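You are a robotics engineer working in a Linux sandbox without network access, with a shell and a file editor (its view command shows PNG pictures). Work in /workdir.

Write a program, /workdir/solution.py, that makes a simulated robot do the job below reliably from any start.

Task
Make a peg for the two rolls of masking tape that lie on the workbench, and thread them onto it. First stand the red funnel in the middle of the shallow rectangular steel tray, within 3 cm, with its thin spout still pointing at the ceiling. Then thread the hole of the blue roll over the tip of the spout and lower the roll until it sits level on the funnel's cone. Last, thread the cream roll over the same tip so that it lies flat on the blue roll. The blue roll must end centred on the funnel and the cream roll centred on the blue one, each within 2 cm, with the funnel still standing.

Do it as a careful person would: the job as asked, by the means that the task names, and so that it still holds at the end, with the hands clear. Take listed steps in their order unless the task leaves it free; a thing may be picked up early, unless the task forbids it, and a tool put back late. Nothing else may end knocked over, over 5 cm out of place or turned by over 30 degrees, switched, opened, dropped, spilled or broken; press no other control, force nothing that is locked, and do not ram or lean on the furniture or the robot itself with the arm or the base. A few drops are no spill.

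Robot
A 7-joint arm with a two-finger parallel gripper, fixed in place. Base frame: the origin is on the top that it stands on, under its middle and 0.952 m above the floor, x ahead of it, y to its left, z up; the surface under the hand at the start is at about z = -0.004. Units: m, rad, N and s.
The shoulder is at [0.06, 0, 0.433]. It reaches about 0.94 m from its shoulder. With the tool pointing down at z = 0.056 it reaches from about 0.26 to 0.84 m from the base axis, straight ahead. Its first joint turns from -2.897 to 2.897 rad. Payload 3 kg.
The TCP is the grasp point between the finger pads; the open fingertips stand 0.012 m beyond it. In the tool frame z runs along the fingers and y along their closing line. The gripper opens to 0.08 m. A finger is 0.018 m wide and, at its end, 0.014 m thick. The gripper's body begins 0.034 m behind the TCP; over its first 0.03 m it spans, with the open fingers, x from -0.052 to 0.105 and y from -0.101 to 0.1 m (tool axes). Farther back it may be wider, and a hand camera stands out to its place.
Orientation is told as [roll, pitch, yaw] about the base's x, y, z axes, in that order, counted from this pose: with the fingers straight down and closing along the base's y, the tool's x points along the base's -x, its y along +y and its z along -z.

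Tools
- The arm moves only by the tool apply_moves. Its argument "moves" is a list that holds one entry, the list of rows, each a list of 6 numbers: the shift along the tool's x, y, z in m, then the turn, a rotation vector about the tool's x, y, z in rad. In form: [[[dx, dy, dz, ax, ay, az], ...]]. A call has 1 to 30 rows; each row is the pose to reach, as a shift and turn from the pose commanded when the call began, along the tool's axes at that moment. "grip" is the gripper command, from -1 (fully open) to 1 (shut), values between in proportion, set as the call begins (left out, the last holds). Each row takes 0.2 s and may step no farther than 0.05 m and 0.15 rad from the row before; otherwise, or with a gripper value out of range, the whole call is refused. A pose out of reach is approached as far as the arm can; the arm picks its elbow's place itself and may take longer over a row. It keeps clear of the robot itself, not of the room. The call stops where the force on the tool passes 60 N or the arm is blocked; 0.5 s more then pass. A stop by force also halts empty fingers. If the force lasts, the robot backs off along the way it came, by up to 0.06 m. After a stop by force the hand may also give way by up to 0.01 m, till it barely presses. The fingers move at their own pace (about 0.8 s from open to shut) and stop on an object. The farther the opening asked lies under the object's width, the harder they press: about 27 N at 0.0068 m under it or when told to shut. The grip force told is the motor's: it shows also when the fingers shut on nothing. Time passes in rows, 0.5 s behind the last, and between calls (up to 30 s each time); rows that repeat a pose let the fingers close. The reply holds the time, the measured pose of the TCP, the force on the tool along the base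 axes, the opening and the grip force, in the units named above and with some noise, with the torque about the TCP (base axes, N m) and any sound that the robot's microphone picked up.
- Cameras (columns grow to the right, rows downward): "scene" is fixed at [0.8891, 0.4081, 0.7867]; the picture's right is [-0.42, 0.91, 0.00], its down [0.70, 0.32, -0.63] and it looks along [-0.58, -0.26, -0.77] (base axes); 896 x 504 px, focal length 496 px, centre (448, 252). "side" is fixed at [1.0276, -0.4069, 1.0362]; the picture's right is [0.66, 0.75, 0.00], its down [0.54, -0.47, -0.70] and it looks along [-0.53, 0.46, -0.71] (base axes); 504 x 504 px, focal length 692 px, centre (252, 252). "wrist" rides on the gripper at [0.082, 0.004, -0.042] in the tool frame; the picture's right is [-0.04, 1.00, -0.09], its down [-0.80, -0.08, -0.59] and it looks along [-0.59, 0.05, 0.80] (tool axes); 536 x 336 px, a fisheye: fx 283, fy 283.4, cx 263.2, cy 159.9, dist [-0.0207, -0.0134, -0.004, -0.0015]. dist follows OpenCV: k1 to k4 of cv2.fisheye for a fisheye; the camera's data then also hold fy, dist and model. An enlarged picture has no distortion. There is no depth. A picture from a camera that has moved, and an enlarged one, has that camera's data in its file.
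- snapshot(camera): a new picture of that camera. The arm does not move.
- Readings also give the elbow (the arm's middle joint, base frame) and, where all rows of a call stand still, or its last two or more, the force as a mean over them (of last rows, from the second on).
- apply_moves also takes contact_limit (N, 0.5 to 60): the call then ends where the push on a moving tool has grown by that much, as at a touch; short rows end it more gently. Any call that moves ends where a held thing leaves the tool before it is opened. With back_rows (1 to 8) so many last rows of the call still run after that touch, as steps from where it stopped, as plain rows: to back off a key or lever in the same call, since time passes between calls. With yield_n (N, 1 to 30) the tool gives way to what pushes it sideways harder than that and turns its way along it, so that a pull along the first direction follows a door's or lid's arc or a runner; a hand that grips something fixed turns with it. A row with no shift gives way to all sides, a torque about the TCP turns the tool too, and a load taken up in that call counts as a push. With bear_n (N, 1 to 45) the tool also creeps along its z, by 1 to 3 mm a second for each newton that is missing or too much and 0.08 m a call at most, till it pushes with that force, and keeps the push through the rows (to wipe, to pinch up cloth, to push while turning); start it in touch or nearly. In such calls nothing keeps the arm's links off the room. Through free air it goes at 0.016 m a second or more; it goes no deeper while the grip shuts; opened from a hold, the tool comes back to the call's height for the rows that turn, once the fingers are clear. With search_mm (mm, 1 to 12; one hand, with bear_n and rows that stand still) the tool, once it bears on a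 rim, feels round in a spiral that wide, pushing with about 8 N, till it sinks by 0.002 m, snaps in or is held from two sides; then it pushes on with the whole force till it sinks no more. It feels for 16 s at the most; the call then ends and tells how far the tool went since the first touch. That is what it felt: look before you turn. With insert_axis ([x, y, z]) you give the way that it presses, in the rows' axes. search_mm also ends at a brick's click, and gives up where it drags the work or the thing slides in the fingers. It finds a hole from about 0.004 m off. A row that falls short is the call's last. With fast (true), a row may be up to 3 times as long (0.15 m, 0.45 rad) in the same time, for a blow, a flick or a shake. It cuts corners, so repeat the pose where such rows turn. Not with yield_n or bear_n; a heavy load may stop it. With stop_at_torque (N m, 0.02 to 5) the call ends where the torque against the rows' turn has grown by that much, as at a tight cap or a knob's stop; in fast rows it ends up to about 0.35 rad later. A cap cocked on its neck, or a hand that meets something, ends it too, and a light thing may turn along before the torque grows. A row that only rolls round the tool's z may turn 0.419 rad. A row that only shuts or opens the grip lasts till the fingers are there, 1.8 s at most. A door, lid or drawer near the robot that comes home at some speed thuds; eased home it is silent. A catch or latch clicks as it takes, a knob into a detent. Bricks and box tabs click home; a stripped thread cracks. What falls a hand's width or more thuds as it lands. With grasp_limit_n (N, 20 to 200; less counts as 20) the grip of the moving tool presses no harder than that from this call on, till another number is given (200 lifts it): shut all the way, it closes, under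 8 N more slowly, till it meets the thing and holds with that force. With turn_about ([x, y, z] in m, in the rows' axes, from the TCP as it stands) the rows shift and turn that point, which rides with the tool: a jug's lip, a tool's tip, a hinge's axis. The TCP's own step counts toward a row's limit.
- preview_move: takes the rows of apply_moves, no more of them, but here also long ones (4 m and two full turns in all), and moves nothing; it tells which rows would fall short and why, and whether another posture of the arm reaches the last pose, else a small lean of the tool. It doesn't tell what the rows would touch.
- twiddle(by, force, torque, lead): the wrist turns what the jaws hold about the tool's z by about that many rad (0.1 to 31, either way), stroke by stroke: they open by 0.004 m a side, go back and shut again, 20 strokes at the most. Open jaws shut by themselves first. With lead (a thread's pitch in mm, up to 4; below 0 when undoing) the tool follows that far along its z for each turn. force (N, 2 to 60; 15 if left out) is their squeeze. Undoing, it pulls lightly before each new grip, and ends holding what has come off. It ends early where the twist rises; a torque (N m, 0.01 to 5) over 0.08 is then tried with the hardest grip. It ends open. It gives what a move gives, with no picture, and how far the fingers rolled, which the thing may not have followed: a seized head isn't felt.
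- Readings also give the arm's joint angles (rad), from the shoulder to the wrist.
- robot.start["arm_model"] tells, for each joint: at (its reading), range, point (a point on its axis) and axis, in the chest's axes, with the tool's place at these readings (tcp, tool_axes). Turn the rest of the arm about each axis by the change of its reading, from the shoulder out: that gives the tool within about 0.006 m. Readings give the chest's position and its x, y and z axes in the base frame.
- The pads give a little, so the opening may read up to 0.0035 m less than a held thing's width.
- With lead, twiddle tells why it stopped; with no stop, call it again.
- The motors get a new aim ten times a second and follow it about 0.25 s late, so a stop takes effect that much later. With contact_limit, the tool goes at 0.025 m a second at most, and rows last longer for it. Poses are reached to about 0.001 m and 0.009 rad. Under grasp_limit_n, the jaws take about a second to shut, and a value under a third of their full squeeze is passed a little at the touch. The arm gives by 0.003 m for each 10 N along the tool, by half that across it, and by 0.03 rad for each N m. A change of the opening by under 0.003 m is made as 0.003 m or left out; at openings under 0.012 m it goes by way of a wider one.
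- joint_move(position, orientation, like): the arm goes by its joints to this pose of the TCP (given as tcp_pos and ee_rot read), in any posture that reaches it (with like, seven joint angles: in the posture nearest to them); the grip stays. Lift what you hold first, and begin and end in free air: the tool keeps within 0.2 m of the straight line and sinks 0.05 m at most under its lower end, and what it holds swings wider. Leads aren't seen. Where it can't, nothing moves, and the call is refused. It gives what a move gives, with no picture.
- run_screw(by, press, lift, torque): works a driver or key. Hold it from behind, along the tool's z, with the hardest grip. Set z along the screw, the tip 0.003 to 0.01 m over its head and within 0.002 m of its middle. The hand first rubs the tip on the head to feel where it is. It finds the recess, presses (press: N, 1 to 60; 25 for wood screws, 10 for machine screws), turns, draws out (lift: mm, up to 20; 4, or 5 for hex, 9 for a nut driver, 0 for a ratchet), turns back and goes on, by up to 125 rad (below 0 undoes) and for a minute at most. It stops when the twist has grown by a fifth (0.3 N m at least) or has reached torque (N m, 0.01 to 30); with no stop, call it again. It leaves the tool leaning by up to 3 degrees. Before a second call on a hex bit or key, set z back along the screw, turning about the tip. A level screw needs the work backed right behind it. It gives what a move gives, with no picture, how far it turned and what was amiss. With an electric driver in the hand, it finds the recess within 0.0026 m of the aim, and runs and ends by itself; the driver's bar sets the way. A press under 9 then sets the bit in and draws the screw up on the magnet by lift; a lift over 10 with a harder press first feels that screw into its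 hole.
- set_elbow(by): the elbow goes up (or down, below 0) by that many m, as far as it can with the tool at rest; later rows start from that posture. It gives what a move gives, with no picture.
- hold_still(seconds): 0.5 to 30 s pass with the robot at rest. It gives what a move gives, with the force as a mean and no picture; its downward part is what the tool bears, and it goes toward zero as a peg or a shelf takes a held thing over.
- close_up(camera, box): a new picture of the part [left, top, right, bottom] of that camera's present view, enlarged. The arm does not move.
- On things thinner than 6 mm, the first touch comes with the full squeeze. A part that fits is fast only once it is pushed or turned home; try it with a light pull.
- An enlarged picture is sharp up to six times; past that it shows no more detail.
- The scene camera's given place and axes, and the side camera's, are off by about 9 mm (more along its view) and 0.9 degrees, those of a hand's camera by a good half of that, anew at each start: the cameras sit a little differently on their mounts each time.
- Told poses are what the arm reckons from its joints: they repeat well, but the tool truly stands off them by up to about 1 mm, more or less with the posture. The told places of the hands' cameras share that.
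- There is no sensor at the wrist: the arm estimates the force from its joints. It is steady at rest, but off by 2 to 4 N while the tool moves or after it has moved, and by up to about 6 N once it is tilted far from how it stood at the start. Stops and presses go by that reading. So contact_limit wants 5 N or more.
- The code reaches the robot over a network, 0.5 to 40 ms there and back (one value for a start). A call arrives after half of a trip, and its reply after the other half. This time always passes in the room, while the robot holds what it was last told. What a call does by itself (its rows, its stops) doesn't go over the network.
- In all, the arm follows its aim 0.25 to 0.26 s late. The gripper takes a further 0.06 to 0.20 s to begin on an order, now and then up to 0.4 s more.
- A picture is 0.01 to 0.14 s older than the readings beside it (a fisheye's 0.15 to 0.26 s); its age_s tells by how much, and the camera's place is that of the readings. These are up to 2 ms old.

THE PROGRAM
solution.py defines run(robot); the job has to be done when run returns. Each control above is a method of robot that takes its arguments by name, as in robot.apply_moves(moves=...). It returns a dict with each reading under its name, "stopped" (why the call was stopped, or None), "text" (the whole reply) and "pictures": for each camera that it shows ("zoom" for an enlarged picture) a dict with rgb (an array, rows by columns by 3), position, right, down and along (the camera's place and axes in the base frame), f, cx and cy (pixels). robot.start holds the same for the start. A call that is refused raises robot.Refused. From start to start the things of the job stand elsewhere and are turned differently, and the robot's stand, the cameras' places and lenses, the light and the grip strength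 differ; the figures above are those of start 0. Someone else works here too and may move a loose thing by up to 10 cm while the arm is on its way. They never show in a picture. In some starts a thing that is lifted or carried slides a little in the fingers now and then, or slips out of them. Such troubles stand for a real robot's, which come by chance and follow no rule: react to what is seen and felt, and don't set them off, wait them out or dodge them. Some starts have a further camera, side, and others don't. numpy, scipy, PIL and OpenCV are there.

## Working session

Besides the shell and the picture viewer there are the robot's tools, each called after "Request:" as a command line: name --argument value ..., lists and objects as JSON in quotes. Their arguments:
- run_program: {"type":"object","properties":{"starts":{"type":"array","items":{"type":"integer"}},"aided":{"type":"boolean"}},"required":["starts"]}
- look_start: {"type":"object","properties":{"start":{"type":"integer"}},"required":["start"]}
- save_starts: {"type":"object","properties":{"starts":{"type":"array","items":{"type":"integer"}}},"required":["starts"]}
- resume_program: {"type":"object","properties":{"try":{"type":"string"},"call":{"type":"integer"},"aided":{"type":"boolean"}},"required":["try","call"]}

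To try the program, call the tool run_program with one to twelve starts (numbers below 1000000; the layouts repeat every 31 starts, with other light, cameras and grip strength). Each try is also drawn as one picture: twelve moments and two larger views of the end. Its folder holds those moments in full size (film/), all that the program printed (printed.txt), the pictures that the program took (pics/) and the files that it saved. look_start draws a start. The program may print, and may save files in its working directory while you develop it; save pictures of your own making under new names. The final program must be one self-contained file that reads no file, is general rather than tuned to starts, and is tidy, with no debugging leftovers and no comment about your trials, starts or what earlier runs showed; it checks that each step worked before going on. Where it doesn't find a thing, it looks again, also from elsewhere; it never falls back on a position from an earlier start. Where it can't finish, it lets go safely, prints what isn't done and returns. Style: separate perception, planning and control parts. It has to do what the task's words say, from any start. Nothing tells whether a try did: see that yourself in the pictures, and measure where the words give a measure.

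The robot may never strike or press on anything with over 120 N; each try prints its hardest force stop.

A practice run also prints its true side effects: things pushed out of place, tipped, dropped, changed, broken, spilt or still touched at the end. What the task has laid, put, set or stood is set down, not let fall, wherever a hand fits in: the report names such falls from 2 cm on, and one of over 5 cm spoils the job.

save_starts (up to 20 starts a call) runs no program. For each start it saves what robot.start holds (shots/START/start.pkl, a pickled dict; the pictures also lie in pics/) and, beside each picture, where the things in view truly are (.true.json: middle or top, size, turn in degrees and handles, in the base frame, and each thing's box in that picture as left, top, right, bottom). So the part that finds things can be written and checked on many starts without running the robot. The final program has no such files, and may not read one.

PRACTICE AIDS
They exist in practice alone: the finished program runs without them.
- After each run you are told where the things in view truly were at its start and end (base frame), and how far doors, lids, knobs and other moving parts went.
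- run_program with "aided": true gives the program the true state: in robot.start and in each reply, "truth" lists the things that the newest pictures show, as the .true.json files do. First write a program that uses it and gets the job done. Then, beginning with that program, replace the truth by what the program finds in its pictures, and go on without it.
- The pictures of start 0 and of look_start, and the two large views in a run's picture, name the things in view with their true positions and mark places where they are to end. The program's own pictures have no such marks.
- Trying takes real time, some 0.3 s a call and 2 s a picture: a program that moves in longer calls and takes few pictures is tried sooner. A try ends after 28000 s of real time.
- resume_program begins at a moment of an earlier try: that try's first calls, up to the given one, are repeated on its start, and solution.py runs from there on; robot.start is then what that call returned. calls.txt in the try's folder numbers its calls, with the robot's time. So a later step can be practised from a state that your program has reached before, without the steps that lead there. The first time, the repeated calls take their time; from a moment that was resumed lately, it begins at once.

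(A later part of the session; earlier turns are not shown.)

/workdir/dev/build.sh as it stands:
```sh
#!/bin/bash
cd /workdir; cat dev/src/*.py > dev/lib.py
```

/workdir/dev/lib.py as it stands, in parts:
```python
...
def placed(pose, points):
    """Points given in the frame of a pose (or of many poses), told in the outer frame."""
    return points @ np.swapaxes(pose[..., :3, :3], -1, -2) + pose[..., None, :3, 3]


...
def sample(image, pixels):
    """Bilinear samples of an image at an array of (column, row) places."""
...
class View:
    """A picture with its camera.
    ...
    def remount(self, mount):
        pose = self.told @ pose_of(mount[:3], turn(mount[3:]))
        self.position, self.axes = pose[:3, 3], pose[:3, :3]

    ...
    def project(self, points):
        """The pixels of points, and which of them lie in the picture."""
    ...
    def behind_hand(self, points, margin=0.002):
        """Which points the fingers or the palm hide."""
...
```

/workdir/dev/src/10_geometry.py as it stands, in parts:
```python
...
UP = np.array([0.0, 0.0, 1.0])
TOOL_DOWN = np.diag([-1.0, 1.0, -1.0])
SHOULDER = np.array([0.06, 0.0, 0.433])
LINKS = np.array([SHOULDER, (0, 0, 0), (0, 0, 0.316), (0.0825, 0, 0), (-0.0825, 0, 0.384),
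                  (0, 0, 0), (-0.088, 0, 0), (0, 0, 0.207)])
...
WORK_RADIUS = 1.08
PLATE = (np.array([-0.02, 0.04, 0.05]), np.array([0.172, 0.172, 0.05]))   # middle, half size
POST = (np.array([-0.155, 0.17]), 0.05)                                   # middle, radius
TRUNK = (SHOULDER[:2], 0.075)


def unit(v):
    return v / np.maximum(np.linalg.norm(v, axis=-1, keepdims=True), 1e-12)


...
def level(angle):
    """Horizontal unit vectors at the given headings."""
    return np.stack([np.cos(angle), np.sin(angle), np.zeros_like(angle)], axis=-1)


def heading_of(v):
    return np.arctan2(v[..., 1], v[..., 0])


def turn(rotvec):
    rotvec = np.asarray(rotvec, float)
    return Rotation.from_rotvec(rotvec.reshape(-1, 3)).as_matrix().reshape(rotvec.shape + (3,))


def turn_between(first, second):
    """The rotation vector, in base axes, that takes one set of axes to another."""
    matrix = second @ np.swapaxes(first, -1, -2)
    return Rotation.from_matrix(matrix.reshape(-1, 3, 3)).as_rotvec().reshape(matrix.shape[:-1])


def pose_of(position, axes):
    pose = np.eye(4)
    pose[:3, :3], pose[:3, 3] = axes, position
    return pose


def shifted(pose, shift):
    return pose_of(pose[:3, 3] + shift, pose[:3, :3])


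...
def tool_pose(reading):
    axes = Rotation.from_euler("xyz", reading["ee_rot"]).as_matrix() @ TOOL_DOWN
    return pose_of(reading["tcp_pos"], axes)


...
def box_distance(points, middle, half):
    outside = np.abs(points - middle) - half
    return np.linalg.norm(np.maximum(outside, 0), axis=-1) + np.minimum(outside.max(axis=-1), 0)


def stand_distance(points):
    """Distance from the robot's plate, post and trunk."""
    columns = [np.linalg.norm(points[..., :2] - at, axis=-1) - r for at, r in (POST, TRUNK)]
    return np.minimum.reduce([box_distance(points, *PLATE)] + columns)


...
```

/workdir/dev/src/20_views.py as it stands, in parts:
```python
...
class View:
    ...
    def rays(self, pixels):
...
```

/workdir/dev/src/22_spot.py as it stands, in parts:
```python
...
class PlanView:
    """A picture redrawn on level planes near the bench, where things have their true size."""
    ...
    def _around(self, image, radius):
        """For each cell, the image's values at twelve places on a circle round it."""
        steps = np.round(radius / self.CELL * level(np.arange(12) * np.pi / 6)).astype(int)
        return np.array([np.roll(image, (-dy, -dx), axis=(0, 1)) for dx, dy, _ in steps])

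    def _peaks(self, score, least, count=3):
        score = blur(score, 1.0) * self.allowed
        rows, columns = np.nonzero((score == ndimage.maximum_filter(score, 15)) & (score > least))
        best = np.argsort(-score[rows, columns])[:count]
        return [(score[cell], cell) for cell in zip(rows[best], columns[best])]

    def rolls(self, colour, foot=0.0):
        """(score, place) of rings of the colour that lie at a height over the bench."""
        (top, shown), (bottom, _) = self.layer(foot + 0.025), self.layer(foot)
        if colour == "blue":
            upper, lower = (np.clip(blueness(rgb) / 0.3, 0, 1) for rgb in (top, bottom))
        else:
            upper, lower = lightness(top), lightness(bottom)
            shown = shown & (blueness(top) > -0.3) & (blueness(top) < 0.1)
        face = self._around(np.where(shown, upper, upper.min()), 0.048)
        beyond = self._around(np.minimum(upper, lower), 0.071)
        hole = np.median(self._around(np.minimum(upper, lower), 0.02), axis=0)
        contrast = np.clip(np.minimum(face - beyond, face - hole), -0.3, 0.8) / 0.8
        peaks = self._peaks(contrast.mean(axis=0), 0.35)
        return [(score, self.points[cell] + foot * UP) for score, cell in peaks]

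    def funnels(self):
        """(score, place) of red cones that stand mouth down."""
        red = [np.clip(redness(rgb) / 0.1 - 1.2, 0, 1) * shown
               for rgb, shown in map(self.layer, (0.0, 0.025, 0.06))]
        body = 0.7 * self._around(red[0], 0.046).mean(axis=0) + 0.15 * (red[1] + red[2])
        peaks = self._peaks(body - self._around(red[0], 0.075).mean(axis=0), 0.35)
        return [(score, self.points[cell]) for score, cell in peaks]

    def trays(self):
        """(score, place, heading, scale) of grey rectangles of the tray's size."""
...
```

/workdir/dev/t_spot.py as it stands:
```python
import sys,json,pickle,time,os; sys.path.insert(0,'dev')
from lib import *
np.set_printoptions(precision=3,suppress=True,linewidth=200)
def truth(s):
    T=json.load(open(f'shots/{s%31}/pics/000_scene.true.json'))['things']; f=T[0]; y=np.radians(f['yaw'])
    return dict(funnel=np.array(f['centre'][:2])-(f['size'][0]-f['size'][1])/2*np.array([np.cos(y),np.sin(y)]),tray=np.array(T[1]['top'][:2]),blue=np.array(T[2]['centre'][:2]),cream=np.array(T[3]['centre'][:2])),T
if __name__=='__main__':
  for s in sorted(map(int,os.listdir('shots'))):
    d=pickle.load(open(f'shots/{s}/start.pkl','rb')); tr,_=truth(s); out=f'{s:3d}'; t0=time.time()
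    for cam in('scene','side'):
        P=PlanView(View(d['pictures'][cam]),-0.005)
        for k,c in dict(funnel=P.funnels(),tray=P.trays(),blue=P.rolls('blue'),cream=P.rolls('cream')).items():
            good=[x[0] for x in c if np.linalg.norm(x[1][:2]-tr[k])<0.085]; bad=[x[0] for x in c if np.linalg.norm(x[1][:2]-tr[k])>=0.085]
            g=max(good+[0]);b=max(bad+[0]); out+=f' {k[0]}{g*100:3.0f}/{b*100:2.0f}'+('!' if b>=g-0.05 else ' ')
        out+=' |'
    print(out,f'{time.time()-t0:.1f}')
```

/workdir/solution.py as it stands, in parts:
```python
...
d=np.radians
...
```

```bash
cd /workdir && python3 - <<'EOF'
s=open('dev/src/22_spot.py').read()
s=s.replace("""        face = self._around(np.where(shown, upper, upper.min()), 0.048)
""","""        face = np.maximum(*(self._around(np.where(shown, upper, upper.min()), radius)
                            for radius in (0.046, 0.052)))
""")
s=s.replace("""map(self.layer, (0.0, 0.025, 0.06))]
        body = 0.7 * self._around(red[0], 0.046).mean(axis=0) + 0.15 * (red[1] + red[2])
        peaks = self._peaks(body - self._around(red[0], 0.075).mean(axis=0), 0.35)
""","""map(self.layer, (0.0, 0.055, 0.1))]
        spout = ndimage.maximum_filter(red[2], 3) - self._around(red[2], 0.025).mean(axis=0) / 2
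        body = 0.6 * self._around(red[0], 0.046).mean(axis=0) + 0.2 * (red[1] + spout)
        peaks = self._peaks(body - self._around(red[0], 0.085).mean(axis=0) / 2, 0.5)
""")
open('dev/src/22_spot.py','w').write(s)
s=open('dev/src/10_geometry.py').read()
s=s.replace("""PLATE = (np.array([-0.02, 0.04, 0.05]), np.array([0.172, 0.172, 0.05]))   # middle, half size
POST = (np.array([-0.155, 0.17]), 0.05)                                   # middle, radius
TRUNK = (SHOULDER[:2], 0.075)
""","""PLATE = (np.array([-0.02, 0.04, 0.087]), np.array([0.171, 0.171, 0.014]))     # middle, half size
COLUMNS = (((0.0, 0.0), 0.11, 0.08),             # middle, radius, top: the foot under the plate,
           ((-0.155, 0.17), 0.045, 2.0),         # the post on it,
           (SHOULDER[:2], 0.07, 0.5))            # and the arm's trunk
""")
s=s.replace('''def stand_distance(points):
    """Distance from the robot's plate, post and trunk."""
    columns = [np.linalg.norm(points[..., :2] - at, axis=-1) - r for at, r in (POST, TRUNK)]
    return np.minimum.reduce([box_distance(points, *PLATE)] + columns)
''','''def column_distance(points, middle, radius, top):
    aside = np.hypot(points[..., 0] - middle[0], points[..., 1] - middle[1]) - radius
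    above = points[..., 2] - top
    return np.where((aside > 0) & (above > 0), np.hypot(aside, above), np.maximum(aside, above))


def stand_distance(points):
    """Distance from the robot's stand and trunk."""
    return np.minimum.reduce([box_distance(points, *PLATE)]
                             + [column_distance(points, *column) for column in COLUMNS])
''')
s+='''def arm_frames(joints):
    """The frames of the seven joints and of the tool, for an array of postures."""
    frame = np.broadcast_to(np.eye(4), joints.shape[:-1] + (4, 4))
    frames = []
    for index, link in enumerate(LINKS):
        step = np.broadcast_to(pose_of(link, np.eye(3)), frame.shape).copy()
        if index < 7:
            a, b = (2, 0) if index % 2 else (0, 1)
            cos, sin = np.cos(joints[..., index]), np.sin(joints[..., index])
            step[..., a, a], step[..., a, b], step[..., b, a], step[..., b, b] = cos, -sin, sin, cos
        frame = frame @ step
        frames.append(frame)
    return np.stack(frames, axis=-3)


def reach_for(joints, poses, limits, steps):
    """Postures moved toward tool poses by least joint motion, and by how much they miss."""
    for step in range(steps + 1):
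        frames = arm_frames(joints)
        tool = frames[..., 7, :, :]
        error = np.concatenate([poses[..., :3, 3] - tool[..., :3, 3],
                                turn_between(tool[..., :3, :3], poses[..., :3, :3])], axis=-1)
        if step == steps:
            return joints, np.linalg.norm(error, axis=-1)
        axes, levers = frames[..., :7, :3, 2], tool[..., None, :3, 3] - frames[..., :7, :3, 3]
        columns = np.concatenate([np.cross(axes, levers), axes], axis=-1)
        normal = np.swapaxes(columns, -1, -2) @ columns + 1e-4 * np.eye(6)
        change = (columns @ np.linalg.solve(normal, error[..., None]))[..., 0]
        change /= np.maximum(np.abs(change).max(axis=-1, keepdims=True) / 0.3, 1)
        joints = np.clip(joints + change, *limits.T)


'''
open('dev/src/10_geometry.py','w').write(s)
EOF
dev/build.sh; python3 dev/t_spot.py | awk '{print}' | cut -c1-110 | grep -c '!' 
cp dev/lib.py solution.py; cat >> solution.py <<'EOF'
import pickle
def run(robot):
    st=robot.start; last=st; lim=np.array(st['arm_model']['range'])
    P=PlanView(View(st['pictures']['scene']),-0.005)
    found=[P.funnels()[0][1],P.trays()[0][1],P.rolls('blue')[0][1],P.rolls('cream')[0][1]]
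    cam=np.linalg.inv(tool_pose(st))@View(st['pictures']['wrist']).told
    def go(pose,hold=2):
        nonlocal last
        a=tool_pose(last); rel=np.linalg.inv(a)@pose; row=np.r_[rel[:3,3],Rotation.from_matrix(rel[:3,:3]).as_rotvec()]
        n=int(max(1,np.ceil(np.linalg.norm(row[:3])/0.04),np.ceil(np.linalg.norm(row[3:])/0.12)))
        last=robot.apply_moves(moves=[[(row*min(k,n)/n).tolist() for k in range(1,n+1+hold)]])
    a=tool_pose(st); go(shifted(a,(0.42-a[2,3])*UP),0)
    data=[]; sgn=1
    for T in found:
        for k in range(2):
            out=unit((T-SHOULDER)*[1,1,0]); r=np.clip(np.hypot(*(T-SHOULDER)[:2]),0.27,0.58)
            C=SHOULDER*[1,1,0]+out*r-sgn*0.08*np.cross(UP,out)+UP*(0.55 if k else 0.48)
            al=unit(T-C); dn=level(heading_of(out)+sgn*0.8); dn=unit(dn-al*(dn@al))
            pose=pose_of(C,np.column_stack([np.cross(dn,al),dn,al])@turn([-0.1,0,0]))@np.linalg.inv(cam)
            h=heading_of(pose[:3,3]-SHOULDER)
            q,miss=reach_for(np.array([h,0,0,2.2,0,1.2,0.]),pose,lim,40)
            try:
                last=robot.joint_move(position=pose[:3,3].tolist(),orientation=Rotation.from_matrix(pose[:3,:3]@TOOL_DOWN).as_euler('xyz').tolist(),like=q.tolist())
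            except robot.Refused as e:
                print('refused',e,miss); continue
            S=[]
            for sh in (np.zeros(3),0.035*dn,0.035*np.cross(dn,al)):
                go(shifted(pose,sh)); r=robot.snapshot(camera='wrist'); S.append((r['pictures']['wrist'],{k:v for k,v in last.items() if k!='truth'},r.get('truth')))
            data.append(S)
            if k==0: sgn=-sgn
    pickle.dump((found,data),open('survey.pkl','wb'))
EOF
```

```text
0
```

Request:
run_program --starts '[3,4,6,18]' --aided true

```text
start 3: the program ran to its end; ended at 71 s after 57 calls; force stops 0; side effects: none; picture: runs/007_start3/film.png
truly, at the start (base frame, m): funnel middle [0.797, 0.418, 0.059], turned 63.0 degrees; drip tray top [0.694, 0.157, -0.004], turned 36.0 degrees; masking tape middle [0.23, -0.155, 0.005], turned -121.0 degrees; masking tape middle [0.339, 0.097, 0.005], turned -67.0 degrees; green bottle cap middle [0.518, -0.005, 0.169], turned -138.0 degrees; machine oil bottle middle [0.518, -0.005, 0.083], turned -138.0 degrees; steel drip tray middle [0.694, 0.157, 0.002], turned 36.0 degrees
truly, at the end (base frame, m): funnel middle [0.797, 0.418, 0.059], turned 63.0 degrees; drip tray top [0.694, 0.157, -0.004], turned 36.0 degrees; masking tape middle [0.23, -0.155, 0.005], turned -121.0 degrees; masking tape middle [0.339, 0.097, 0.005], turned -67.0 degrees; green bottle cap middle [0.518, -0.005, 0.169], turned -138.0 degrees

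start 4: the program ran to its end; ended at 63 s after 57 calls; force stops 0; side effects: none; picture: runs/007_start4/film.png
truly, at the start (base frame, m): funnel middle [0.268, -0.029, 0.064], turned -132.0 degrees; drip tray top [0.537, 0.087, 0.001], turned -149.0 degrees; masking tape middle [0.787, -0.059, 0.01], turned 116.0 degrees; masking tape middle [0.948, 0.014, 0.01], turned -2.0 degrees; jointing paste tube middle [0.485, -0.316, 0.011], turned 164.0 degrees; red screwdriver middle [0.509, -0.373, 0.003], turned -10.0 degrees; crumpled tissue middle [0.339, -0.42, 0.006], its own corners [[0.369, -0.389, -0.001], [0.329, -0.395, -0.001], [0.292, -0.445, -0.002], [0.372, -0.428, -0.001]], 91% lying open; oil can trigger middle [0.557, -0.455, 0.053], turned to -0.0 degrees (shut 0.0, open 12.0); oily rag middle [0.506, -0.397, -0.001], its own corners [[0.639, -0.247, -0.002], [0.314, -0.243, -0.002], [0.457, -0.612, -0.002], [0.724, -0.472, -0.002]], 100% lying open; thickest hex key middle [0.34, -0.424, 0.001], turned -82.0 degrees; yellow oil can middle [0.592, -0.395, 0.029], turned -74.0 degrees; black pump head middle [0.574, -0.423, 0.024], turned -74.0 degrees; measuring beaker middle [0.194, -0.174, 0.023], turned -141.0 degrees; yellow spout middle [0.605, -0.318, 0.003], turned 147.0 degrees; thinnest hex key middle [0.426, -0.46, 0.0], turned -107.0 degrees; pump outlet middle [0.541, -0.485, 0.033], turned to -0.0 degrees (shut 0.0, open 4.0)
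truly, at the end (base frame, m): funnel middle [0.268, -0.029, 0.064], turned -132.0 degrees; drip tray top [0.537, 0.087, 0.001], turned -149.0 degrees; masking tape middle [0.787, -0.059, 0.01], turned 116.0 degrees; masking tape middle [0.948, 0.014, 0.01], turned -2.0 degrees; green bottle cap middle [0.805, 0.125, 0.161], turned 116.0 degrees; lid middle [0.946, -0.217, 0.212], turned 158.0 degrees
truly, parts that move: oil can trigger turns from 0 (shut) to 12 (open) degrees: -0 at the start, -0 to -0 on the way, -0 at the end; pump outlet turns from 0 (shut) to 4 (open) degrees: -0 at the start, -0 to -0 on the way, -0 at the end

start 6: the program ran to its end; ended at 60 s after 51 calls; force stops 0; side effects: none; picture: runs/007_start6/film.png
truly, at the start (base frame, m): funnel middle [0.563, 0.664, 0.058], turned 157.0 degrees; drip tray top [0.466, 0.452, -0.005], turned 29.0 degrees; masking tape middle [0.175, 0.33, 0.005], turned -7.0 degrees; masking tape middle [0.258, 0.131, 0.005], turned -127.0 degrees; yellow oil can middle [-0.066, 0.582, 0.024], turned 155.0 degrees; yellow spout middle [-0.018, 0.522, -0.003], turned 15.0 degrees; metal bottle cap middle [-0.115, 0.478, -0.001], turned 50.0 degrees; oil can trigger middle [-0.088, 0.649, 0.047], turned to -0.0 degrees (shut 0.0, open 12.0); black pump head middle [-0.075, 0.614, 0.019], turned 155.0 degrees; jointing paste tube middle [0.063, 0.609, 0.005], turned 32.0 degrees; cotton bud middle [-0.156, 0.596, -0.005], turned -18.0 degrees; pump outlet middle [-0.099, 0.68, 0.027], turned to -0.0 degrees (shut 0.0, open 4.0); oily rag middle [-0.011, 0.648, -0.006], its own corners [[0.012, 0.45, -0.008], [0.231, 0.689, -0.008], [-0.138, 0.827, -0.008], [-0.212, 0.536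, -0.008]], 100% lying open; red screwdriver middle [0.005, 0.629, -0.002], turned -139.0 degrees; black can grip middle [-0.256, 0.362, -0.002], turned 74.0 degrees
truly, at the end (base frame, m): funnel middle [0.563, 0.664, 0.058], turned 157.0 degrees; drip tray top [0.466, 0.452, -0.005], turned 29.0 degrees; masking tape middle [0.175, 0.33, 0.005], turned -7.0 degrees; masking tape middle [0.258, 0.131, 0.005], turned -127.0 degrees
truly, parts that move: oil can trigger turns from 0 (shut) to 12 (open) degrees: -0 at the start, -0 to -0 on the way, -0 at the end; pump outlet turns from 0 (shut) to 4 (open) degrees: -0 at the start, -0 to -0 on the way, -0 at the end
refused it found no way there; nothing moved 1.40146963791538

start 18: the program ran to its end; ended at 56 s after 51 calls; force stops 0; side effects: none; picture: runs/007_start18/film.png
truly, at the start (base frame, m): funnel middle [0.617, 0.393, 0.059], turned 140.0 degrees; drip tray top [0.55, 0.138, -0.004], turned -156.0 degrees; masking tape middle [0.317, 0.169, 0.005], turned -134.0 degrees; masking tape middle [0.257, -0.213, 0.005], turned -40.0 degrees; lid middle [0.294, -0.017, 0.146], turned -29.0 degrees; steel drip tray middle [0.55, 0.138, 0.001], turned -156.0 degrees; penetrating oil can middle [0.294, -0.017, 0.073], turned -29.0 degrees
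truly, at the end (base frame, m): funnel middle [0.617, 0.393, 0.059], turned 140.0 degrees; drip tray top [0.55, 0.138, -0.004], turned -156.0 degrees; masking tape middle [0.317, 0.169, 0.005], turned -134.0 degrees; masking tape middle [0.257, -0.213, 0.005], turned -40.0 degrees; lid middle [0.294, -0.017, 0.146], turned -29.0 degrees
refused it found no way there; nothing moved 3.148466357355461
```

```bash
cd /workdir
python3 -c "
import pickle,cv2,numpy as np
_,D=pickle.load(open('runs/007_start4/survey.pkl','rb')); _,E=pickle.load(open('runs/007_start6/survey.pkl','rb'))
im=[S[0][0]['rgb'][...,::-1] for S in D[::2]+D[-1:]+E[:4]]
cv2.imwrite('pics/a.png',np.vstack([np.hstack(im[k:k+3]) for k in range(0,9,3)]))"
```

```text
(no output)
```

View /workdir/pics/a.png

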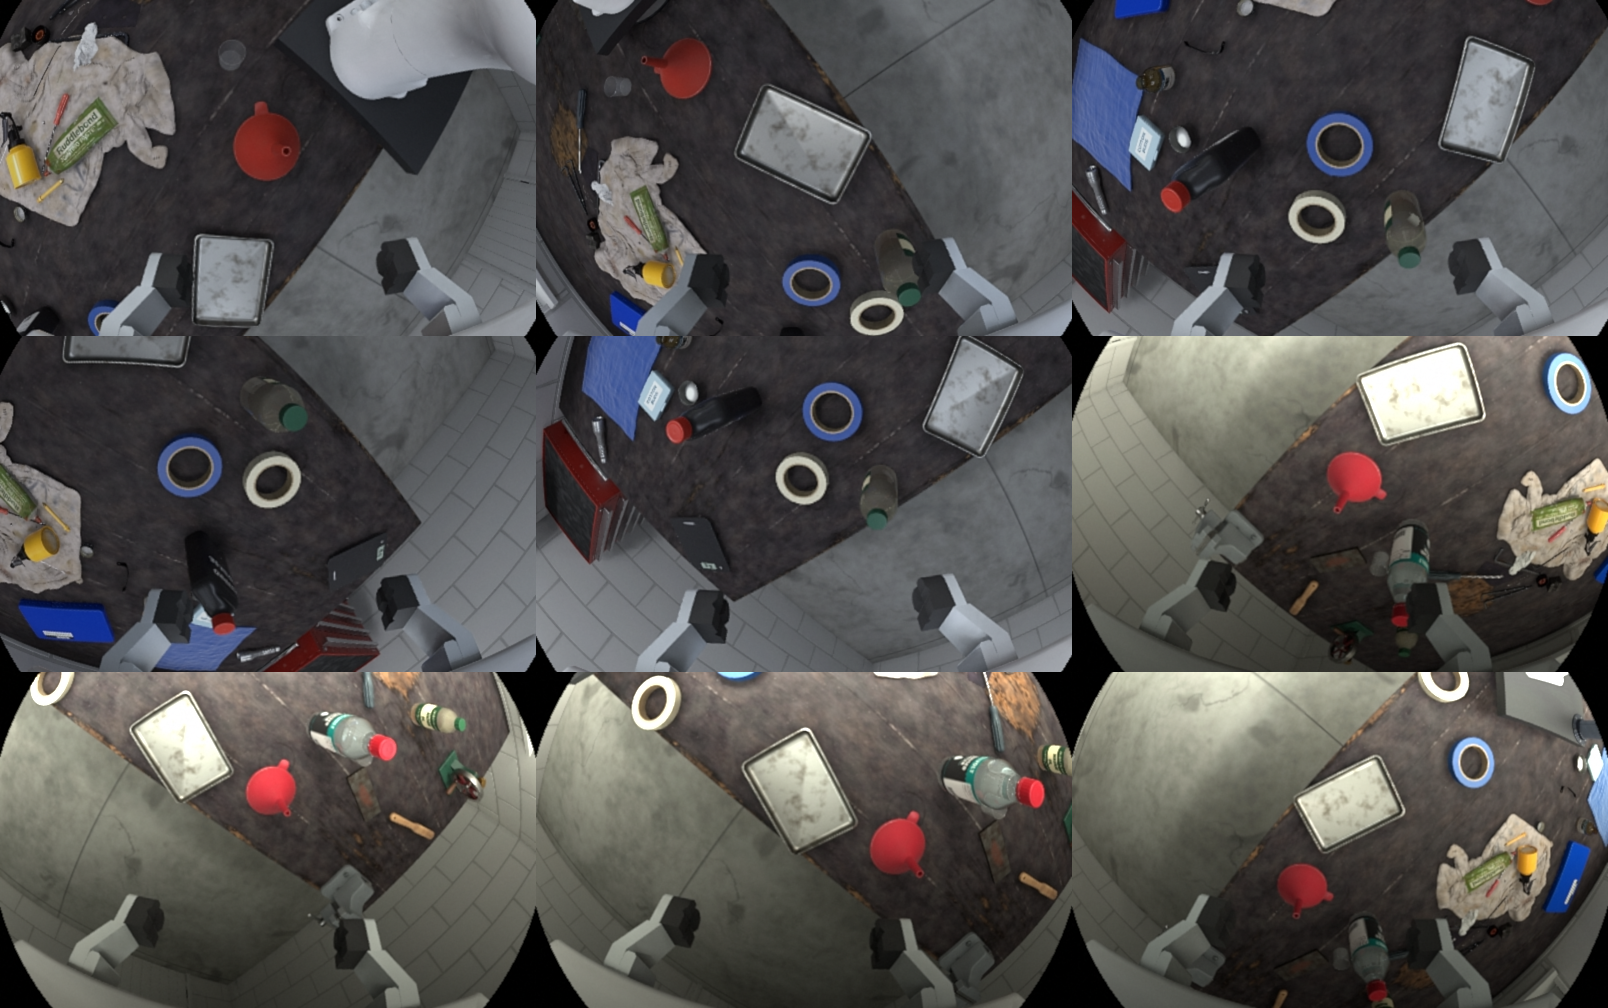

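```bash
cd /workdir && cat > dev/src/21_things.py <<'EOF'
# ======================================================================================
# Perception: the shapes of the things
# ======================================================================================

BLUE_CUE, RED_CUE, LIGHT_CUE = np.array([(-1, 0, 1), (1, -1, 0), (0.5, 0.5, 0)])
SPOKES = level(np.linspace(0, 2 * np.pi, 72, endpoint=False))


def edge_rows(points, tangents, outward, cue, keep=True):
    """One row for each point of an edge across which a colour cue drops going outward."""
    columns = np.broadcast_arrays(points, tangents, outward, cue, np.reshape(keep, (-1, 1)))
    return np.stack(columns, axis=1)


def circle_rows(radius, height, outward, cue, keep=True):
    points = radius * SPOKES + height * UP
    return edge_rows(points, np.cross(UP, SPOKES), outward * SPOKES, cue, keep)


class Thing:
    """A rigid thing: its frame lies in the middle of its foot, z along its own upright."""

    NOMINAL = np.zeros(0)
    RIDGE = False       # whether the edges are bright lines rather than steps

    def __init__(self, name, pose, scale=1.0):
        self.name, self.pose, self.size = name, pose, self.NOMINAL * scale

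    position = property(lambda self: self.pose[:3, 3])
    axis = property(lambda self: self.pose[:3, 2])
    heading = property(lambda self: heading_of(self.pose[:3, 0]))
    tilt = property(lambda self: np.arccos(np.clip(self.pose[2, 2], -1, 1)))
    radius = property(lambda self: self.size[0])
    height = property(lambda self: self.size[-1])

    def at(self, pose):
        """The same thing at another pose."""
        return type(self)(self.name, pose, self.size / self.NOMINAL)

    def local(self, points):
        return (points - self.position) @ self.pose[:3, :3]


class Roll(Thing):
    NOMINAL = np.array([0.0584, 0.0395, 0.026])     # outer radius, hole's radius, height
    CORE = 1.08                                     # card core's outer radius over the hole's

    hole = property(lambda self: self.size[1])
    grip_width = property(lambda self: self.radius - self.hole)

    def edges(self, eye, size):
        radius, hole, height = size
        facing = SPOKES @ eye - radius
        cue = BLUE_CUE if self.name == "blue" else LIGHT_CUE
        rows = [circle_rows(radius, height, 1, cue, facing < 0),
                circle_rows(radius, 0.0, 1, cue, facing > 0),
                circle_rows(hole, height, -1, LIGHT_CUE)]
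        if self.name == "blue":
            rows.append(circle_rows(hole * self.CORE, height, -1, cue))
        return np.concatenate(rows)

    def distance(self, points):
        local = self.local(points)
        section = np.stack([np.hypot(local[..., 0], local[..., 1]), local[..., 2]], axis=-1)
        half = np.array([self.grip_width, self.height]) / 2
        return box_distance(section, half + (self.hole, 0), half)


class Funnel(Thing):
    """Mouth down and spout up; its x points to the tab on its rim."""

    NOMINAL = np.array([0.060, 0.130])              # rim's radius, height
    PROFILE = np.array([(1.0, 0.0), (0.985, 0.06), (0.152, 0.57), (0.105, 1.0)])
    TAB = 1.35                                      # the tab's reach over the rim's radius

    grip_width = property(lambda self: 2 * self.radius_at(0.8 * self.height))

    def radius_at(self, height):
        radii, heights = (self.PROFILE * self.size).T
        return np.interp(height, heights, radii)

    def seat(self, hole):
        """The height at which a ring rests on the cone."""
        radii, heights = (self.PROFILE * self.size)[::-1].T
        return np.interp(hole, radii, heights)

    def edges(self, eye, size):
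        profile = self.PROFILE * size
        rows, facing = [], [np.full(len(SPOKES), eye[2] < 0)]
        for (r0, z0), (r1, z1) in zip(profile, profile[1:]):
            taper = (r0 - r1) / (z1 - z0)
            bound = r0 - taper * (eye[2] - z0)
            facing.append(SPOKES @ eye > bound)
            cosine = bound / max(np.hypot(*eye[:2]), 1e-6)
            for side in (-1, 1) if z0 > 0 else ():
                spoke = level(heading_of(eye) + side * np.arccos(np.clip(cosine, -1, 1)))
                line = np.linspace(r0 * spoke + z0 * UP, r1 * spoke + z1 * UP, 12)
                rows.append(edge_rows(line[1:-1], unit(line[-1] - line[0]),
                                      unit(spoke + taper * UP), RED_CUE, abs(cosine) < 0.97))
        facing.append(np.full(len(SPOKES), eye[2] > size[1]))
        for (radius, height), below, above in zip(profile, facing, facing[1:]):
            rows.append(circle_rows(radius, height, 1, RED_CUE, below != above))
        return np.concatenate(rows)

    def distance(self, points):
        local = self.local(points)
        section = np.stack([np.hypot(local[..., 0], local[..., 1]), local[..., 2]], axis=-1)
        corners = np.vstack([(0, 0), self.PROFILE, (0, 1)]) * self.size
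        nearest = np.inf
        for start, run in zip(corners, np.diff(corners, axis=0)):
            share = np.clip((section - start) @ run / (run @ run), 0, 1)
            gap = np.linalg.norm(section - start - share[..., None] * run, axis=-1)
            nearest = np.minimum(nearest, gap)
        inside = ((section[..., 0] < self.radius_at(local[..., 2]))
                  & (local[..., 2] > 0) & (local[..., 2] < self.height))
        return np.where(inside, -nearest, nearest)


class Tray(Thing):
    """Its x runs along its length."""

    NOMINAL = np.array([0.103, 0.0715, 0.018])      # the rim's half length, half width, height
    RIDGE = True
    FLOOR = 0.003

    def edges(self, eye, size):
        rows = []
        for outward in level(np.arange(4) * np.pi / 2):
            along = np.cross(UP, outward)
            points = (outward + np.linspace(-0.8, 0.8, 20)[:, None] * along + 0.92 * UP) * size
            rows.append(edge_rows(points, along, outward, LIGHT_CUE))
        return np.concatenate(rows)

    def distance(self, points):
        local = self.local(points)
        body = box_distance(local, 0.0, self.size + (0.002, 0.002, 0))
        basin = box_distance(local, (self.FLOOR + self.height) * UP, self.size - (0.002, 0.002, 0))
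        return np.maximum(body, -basin)


EOF
cat > dev/src/23_fit.py <<'EOF'
# ======================================================================================
# Perception: fitting the shapes to edges
# ======================================================================================

@dataclass
class Slack:
    """How far a fit may move a thing, as standard deviations.

    Shift and turn count in the axes of a frame and about its origin; by default these are the
    base's axes at the thing's foot. Scale is a share of the size.
    """
    shift: tuple = (0.03, 0.03, 0.0)
    turn: tuple = (0.0, 0.0, 0.0)
    scale: float = 0.0
    frame: np.ndarray = None


def open_edges(thing, view, others):
    """The thing's edge rows, and which of them the view should show."""
    rows = thing.edges(thing.local(view.position), thing.size)
    points = placed(thing.pose, rows[:, 0])
    keep = (rows[:, 4, 0] > 0) & view.project(points)[1]
    keep[keep] = ~view.behind_hand(points[keep], 0.003)
    beside = placed(thing.pose, rows[keep, 0] + 0.002 * rows[keep, 2])[:, None]
    toward = unit(view.position - beside) * np.arange(0.003, 0.17, 0.004)[:, None]
    clear = np.ones(len(beside), bool)
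    if isinstance(thing, Funnel):
        clear = thing.distance(np.hstack([beside + toward, beside - toward])).min(axis=1) > 0
    for other in others:
        if other.name != thing.name:
            clear &= other.distance(beside + toward).min(axis=1) > 0.001
    keep[keep] = clear
    return rows, keep


def find_edges(thing, view, rows, span):
    """Search across each edge point. Gives normals, offsets in pixels, and which were found."""
    points = placed(thing.pose, rows[:, 0])
    pixels = view.project(points)[0]
    along, outward = (view.project(points + 1e-4 * rows[:, k] @ thing.pose[:3, :3].T)[0] - pixels
                      for k in (1, 2))
    along = unit(along)
    normals = along[:, ::-1] * (1, -1)
    normals *= np.sign((normals * outward).sum(axis=1))[:, None]
    per_metre = view.focal[0] / np.median(np.linalg.norm(points - view.position, axis=1))
    reach = max(2.5, span * per_metre)
    gap = max(3, round(0.006 * per_metre)) if thing.RIDGE else 2
    steps = 0.5 * np.arange(-round(2 * reach) - gap - 1, round(2 * reach) + gap + 2)
    across = pixels[:, None] + steps[:, None] * normals[:, None]
    colours = np.mean([sample(view.rgb, across + k * along[:, None]) for k in (-1, 0, 1)], axis=0)
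    cue = (colours * rows[:, None, 3]).sum(axis=-1)
    before, here, after = cue[:, :-2 * gap], cue[:, gap:-gap], cue[:, 2 * gap:]
    response = here - (before + after) / 2 if thing.RIDGE else before - after
    contrast = (response / (colours[:, gap:-gap].max(axis=-1) + 30))[:, 1:-1]
    left, middle, right = response[:, :-2], response[:, 1:-1], response[:, 2:]
    steps = steps[gap + 1:-gap - 1]
    merit = (((middle >= left) & (middle > right) & (contrast > 0.06))
             * np.sqrt(np.abs(contrast)) * np.exp(-0.7 * (steps / reach) ** 2))
    best = np.arange(len(rows)), merit.argmax(axis=1)
    bulge = np.maximum(2 * middle[best] - left[best] - right[best], 1e-6)
    offsets = steps[best[1]] + 0.25 * np.clip((right[best] - left[best]) / bulge, -1, 1)
    return normals, offsets, merit[best] > 0, reach


class EdgeFit:
    """Least squares that lays the edges of things on the edges in the views.

    With calibrate, the camera's mount and the height of the bench are found as well.
    Unknowns are kept in units of their slack, so that the prior is the identity.
    """

    SPANS = (0.014, 0.010, 0.007, 0.004, 0.003, 0.002, 0.002)
    MOUNT_SLACK = np.array([0.006] * 3 + [0.012] * 3)
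    BENCH_SLACK = 0.015
    VIEW_SLACK = 0.0004
    PROPORTION_SLACK = 0.004
    PIXEL_NOISE = 0.7

    def __init__(self, things, slacks, views, others=(), calibrate=False):
        self.first, self.things, self.slacks = list(things), list(things), slacks
        self.views, self.others, self.calibrate = views, list(others), calibrate
        counts = [7 + len(thing.size) for thing in things] + [3] * len(views) + [6, 1]
        blocks = np.split(np.arange(sum(counts)), np.cumsum(counts)[:-1])
        self.thing_blocks, self.view_blocks = blocks[:len(things)], blocks[len(things):-2]
        self.mount_block, self.bench_block = blocks[-2:]
        self.unknowns = np.zeros(sum(counts))
        self.agreeing = np.zeros((len(things), len(views)))
        self.expected = np.zeros_like(self.agreeing)

    mount = property(lambda self: self.unknowns[self.mount_block] * self.MOUNT_SLACK)

    @property
    def quality(self):
        """For each thing, the share of its visible edges that lie on edges in the pictures."""
        return self.agreeing.sum(axis=1) / np.maximum(self.expected.sum(axis=1), 25)

    def solve(self, spans=SPANS):
        for span in spans:
            normal, pull = np.eye(len(self.unknowns)), -self.unknowns
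            for t, v in np.ndindex(self.agreeing.shape):
                self._add_edges(t, v, span, normal, pull)
            self.unknowns = self.unknowns + np.linalg.solve(normal, pull)
            self.things = [self._moved(t) for t in range(len(self.things))]
            if self.calibrate:
                for view in self.views:
                    view.remount(self.mount)
        return self

    def _frame(self, t):
        frame = self.slacks[t].frame
        return pose_of(self.first[t].position, np.eye(3)) if frame is None else frame

    def _growth(self, t):
        """The change of a thing's sizes for each of its size unknowns."""
        size, scale = self.first[t].size, self.slacks[t].scale
        return np.vstack([scale * size, min(scale, self.PROPORTION_SLACK) * np.diag(size)])

    def _moved(self, t):
        values, slack, frame = self.unknowns[self.thing_blocks[t]], self.slacks[t], self._frame(t)
        change = pose_of(values[:3] * slack.shift, turn(values[3:6] * slack.turn))
        pose = frame @ change @ np.linalg.inv(frame) @ self.first[t].pose
        rise = self.unknowns[self.bench_block] * self.BENCH_SLACK
        thing = self.first[t].at(shifted(pose, rise * UP))
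        thing.size = thing.size + values[6:] @ self._growth(t)
        return thing

    def _add_edges(self, t, v, span, normal, pull):
        view, slack, frame = self.views[v], self.slacks[t], self._frame(t)
        stray = self.unknowns[self.view_blocks[v]] * self.VIEW_SLACK
        thing = self.things[t].at(shifted(self.things[t].pose, stray))
        rows, keep = open_edges(thing, view, self.things + self.others)
        self.expected[t, v], self.agreeing[t, v] = keep.sum(), 0
        if keep.sum() < 8:
            return
        normals, offsets, found, reach = find_edges(thing, view, rows[keep], span)
        self.agreeing[t, v] = (found & (np.abs(offsets) < max(1.0, reach / 3))).sum()

        points = placed(thing.pose, rows[keep, 0])
        moves = view.project(points[:, None] + 1e-5 * np.eye(3))[0] - view.project(points[:, None])[0]
        slope = (moves * normals[:, None]).sum(axis=-1) / 1e-5
        eye, own_slope = thing.local(view.position), slope @ thing.pose[:3, :3]
        by_size = [((thing.edges(eye, thing.size + step) - rows)[keep, 0] * own_slope).sum(axis=1)
                   / 1e-5 for step in 1e-5 * np.eye(len(thing.size))]
        by_mount = -np.hstack([slope @ view.axes,
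                               np.cross(points - view.position, slope) @ view.axes])
        jacobian = np.hstack([
            slope @ frame[:3, :3] * slack.shift,
            np.cross(points - frame[:3, 3], slope) @ frame[:3, :3] * slack.turn,
            np.column_stack(by_size) @ self._growth(t).T,
            slope * self.VIEW_SLACK,
            by_mount * self.MOUNT_SLACK * self.calibrate,
            slope[:, 2:] * self.BENCH_SLACK * self.calibrate])
        weights = found / (1 + (offsets / (0.5 * reach)) ** 2) ** 2 / self.PIXEL_NOISE ** 2
        index = np.r_[self.thing_blocks[t], self.view_blocks[v], self.mount_block, self.bench_block]
        normal[np.ix_(index, index)] += jacobian.T @ (jacobian * weights[:, None])
        pull[index] += jacobian.T @ (weights * offsets)


EOF
dev/build.sh
cat > dev/viz.py <<'EOF'
from lib import *
def draw(view,things,k=2,crop=None):
    im=cv2.resize(view.rgb.astype(np.uint8)[...,::-1],None,fx=k,fy=k,interpolation=cv2.INTER_CUBIC)
    for t in things:
        rows,keep=open_edges(t,view,things)
        for u in view.project(placed(t.pose,rows[keep,0]))[0]:
            cv2.circle(im,tuple(np.round(((u+0.5)*k-0.5)*16).astype(int)),16,(0,255,0),-1,cv2.LINE_AA,4)
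    if crop is not None:
        c=view.project(np.array([crop[0]]))[0][0]*k; im=cv2.getRectSubPix(im,(crop[1],crop[1]),tuple(np.round(c)+0.5))
    return im
EOF
cat > dev/t_prof.py <<'EOF'
import sys,pickle; sys.path.insert(0,'dev')
from viz import *
from scipy.optimize import least_squares
np.set_printoptions(precision=4,suppress=True,linewidth=200)
o=pickle.load(open('runs/002_start9/out.pkl','rb'))
V=[View(o[f'obj{i}']['pictures']['zoom']) for i in range(4)]
s=0.1187/0.1168
f=Funnel('funnel',pose_of([0.5696,-0.6605,-0.002],np.eye(3)),s)
P=PlanView(V[0],-0.002); f.pose[:3,3]=P.funnels()[0][1]
for it in range(6):
    F=EdgeFit([f],[Slack((0.05,0.05,0.05),(0.01,0.01,0))],V[:1]).solve(); f=F.things[0]
    rows,keep=open_edges(f,V[0],[]); n,off,found,_=find_edges(f,V[0],rows[keep],0.002)
    e=V[0].project(placed(f.pose,rows[keep,0]))[0]+n*off[:,None]
    def res(x):
        Funnel.PROFILE=np.array([(1,0),x[:2],x[2:4],(x[4],1)])
        r=f.edges(f.local(V[0].position),f.size)[keep,0]
        return ((V[0].project(placed(f.pose,r)+x[5:])[0]-e)*n).sum(1)*found
    r=least_squares(res,np.r_[Funnel.PROFILE.ravel()[2:7],0,0,0],loss='cauchy'); res(r.x); print(r.x,np.median(np.abs(r.fun)),F.quality,f.position)
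ims=[draw(V[0],[f],1)]
for i,n in ((2,'blue'),(3,'cream')):
    P=PlanView(V[i],-0.002); t=Roll(n,pose_of(P.rolls(n)[0][1],np.eye(3)),s)
    EdgeFit.PROPORTION_SLACK=0.05
    F=EdgeFit([t],[Slack((0.05,0.05,0.0),(0.02,0.02,0),0.05)],[V[i]]).solve(); t=F.things[0]; print(t.size/t.size[0]*0.0584,F.quality); ims.append(draw(V[i],[t],1))
P=PlanView(V[1],-0.002); c=P.trays()[0]; t=Tray('tray',pose_of(c[1],turn(c[2]*UP)),c[3])
F=EdgeFit([t],[Slack((0.05,0.05,0.0),(0.0,0.0,0.2),0.05)],[V[1]]).solve(); t=F.things[0]; print(t.size,F.quality,np.degrees(t.heading)); ims.append(draw(V[1],[t],1))
cv2.imwrite('pics/a.png',np.vstack([np.hstack([i[:,200:760] for i in ims[:2]]),np.hstack([i[:,200:760] for i in ims[2:]])]))
EOF
python3 dev/t_prof.py
```

```text
[0.97   0.0663 0.1378 0.5745 0.0953 0.0019 0.0028 0.0028] 0.19741977666663835 [0.3238] [ 0.5693 -0.6448  0.0011]
[ 0.9454  0.0842  0.1347  0.5781  0.0899 -0.0009 -0.0015 -0.0009] 0.22475390806938167 [0.3981] [ 0.5784 -0.6286  0.0149]
[ 0.9358  0.0924  0.1327  0.5865  0.0915 -0.0004 -0.0006 -0.0006] 0.13221547353704244 [0.4272] [ 0.5797 -0.6262  0.0176]
[ 0.9322  0.0959  0.1319  0.5942  0.0912 -0.0008 -0.0014 -0.0013] 0.1525801132748974 [0.4466] [ 0.5803 -0.6252  0.0184]
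[ 0.9314  0.0974  0.1309  0.6017  0.0918 -0.001  -0.0017 -0.0016] 0.14172075419882046 [0.4466] [ 0.5804 -0.625   0.0184]
[ 0.9309  0.0986  0.1302  0.6091  0.0917 -0.0011 -0.0018 -0.0016] 0.09074813258266586 [0.4466] [ 0.5805 -0.6249  0.0184]
[0.0584 0.0396 0.0261] [0.9954]
[0.0584 0.0396 0.0262] [1.]
[0.0879 0.061  0.0156] [0.975] 5.76562575366991
```

View /workdir/pics/a.png

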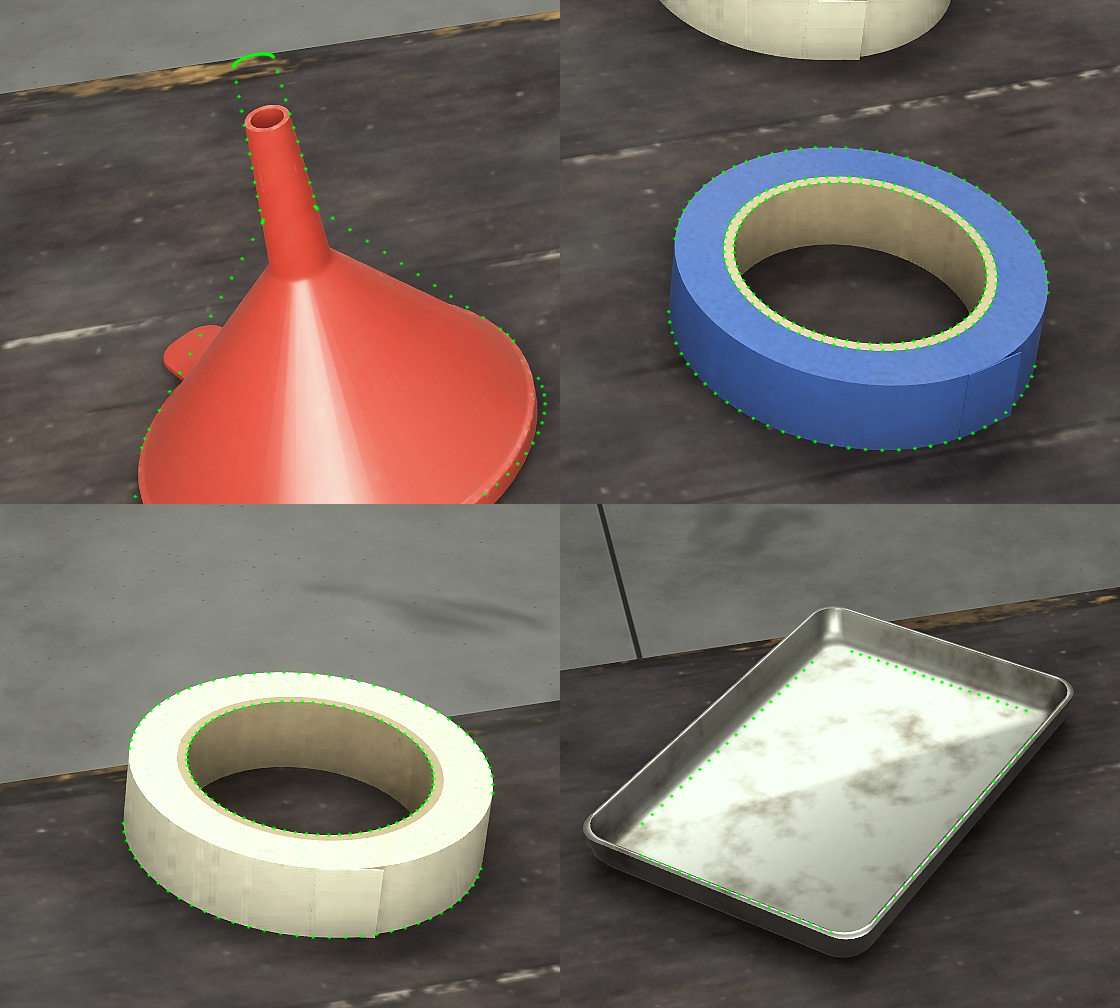

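```bash
cd /workdir && sed -i 's|response = here - (before + after) / 2 if thing.RIDGE|response = here - np.maximum(before, after) if thing.RIDGE|' dev/src/23_fit.py && dev/build.sh && python3 - <<'EOF'
s=open('dev/t_prof.py').read()
s=s.replace("P=PlanView(V[0],-0.002); f.pose[:3,3]=P.funnels()[0][1]","d=V[0].rays(np.array([467.,118.])); f.pose[:3,3]=V[0].position+d*(0.13-V[0].position[2])/d[2]-f.height*UP")
open('dev/t_prof.py','w').write(s)
EOF
python3 dev/t_prof.py; python3 -c "
import cv2,numpy as np
a=cv2.imread('pics/a.png'); cv2.imwrite('pics/a.png',np.hstack([a[:504,:560],a[504:,560:]]))"
```

```text
[ 1.0014  0.0453  0.149   0.5761  0.1042 -0.0001 -0.0002 -0.0001] 0.13305505872701207 [0.8333] [ 0.5664 -0.6499 -0.0069]
[1.0003 0.0469 0.1496 0.5752 0.1042 0.     0.0001 0.0001] 0.14428216315991868 [0.8696] [ 0.566  -0.6504 -0.0074]
[ 1.0008  0.047   0.1496  0.5754  0.1043 -0.     -0.0001 -0.0001] 0.1348235922711384 [0.8696] [ 0.5661 -0.6504 -0.0074]
[ 1.0007  0.0475  0.1496  0.5754  0.1042  0.      0.     -0.    ] 0.13677357201831028 [0.8696] [ 0.566  -0.6505 -0.0075]
[ 1.0007  0.0479  0.1497  0.5755  0.1043 -0.     -0.     -0.    ] 0.13776763336227502 [0.8696] [ 0.566  -0.6505 -0.0076]
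[ 1.0008  0.0483  0.1497  0.5756  0.1043 -0.     -0.     -0.    ] 0.1274727712805598 [0.8696] [ 0.5659 -0.6506 -0.0077]
[0.0584 0.0396 0.0261] [0.9954]
[0.0584 0.0396 0.0262] [1.]
[0.0923 0.0608 0.0159] [0.55] 5.792098507444911
```

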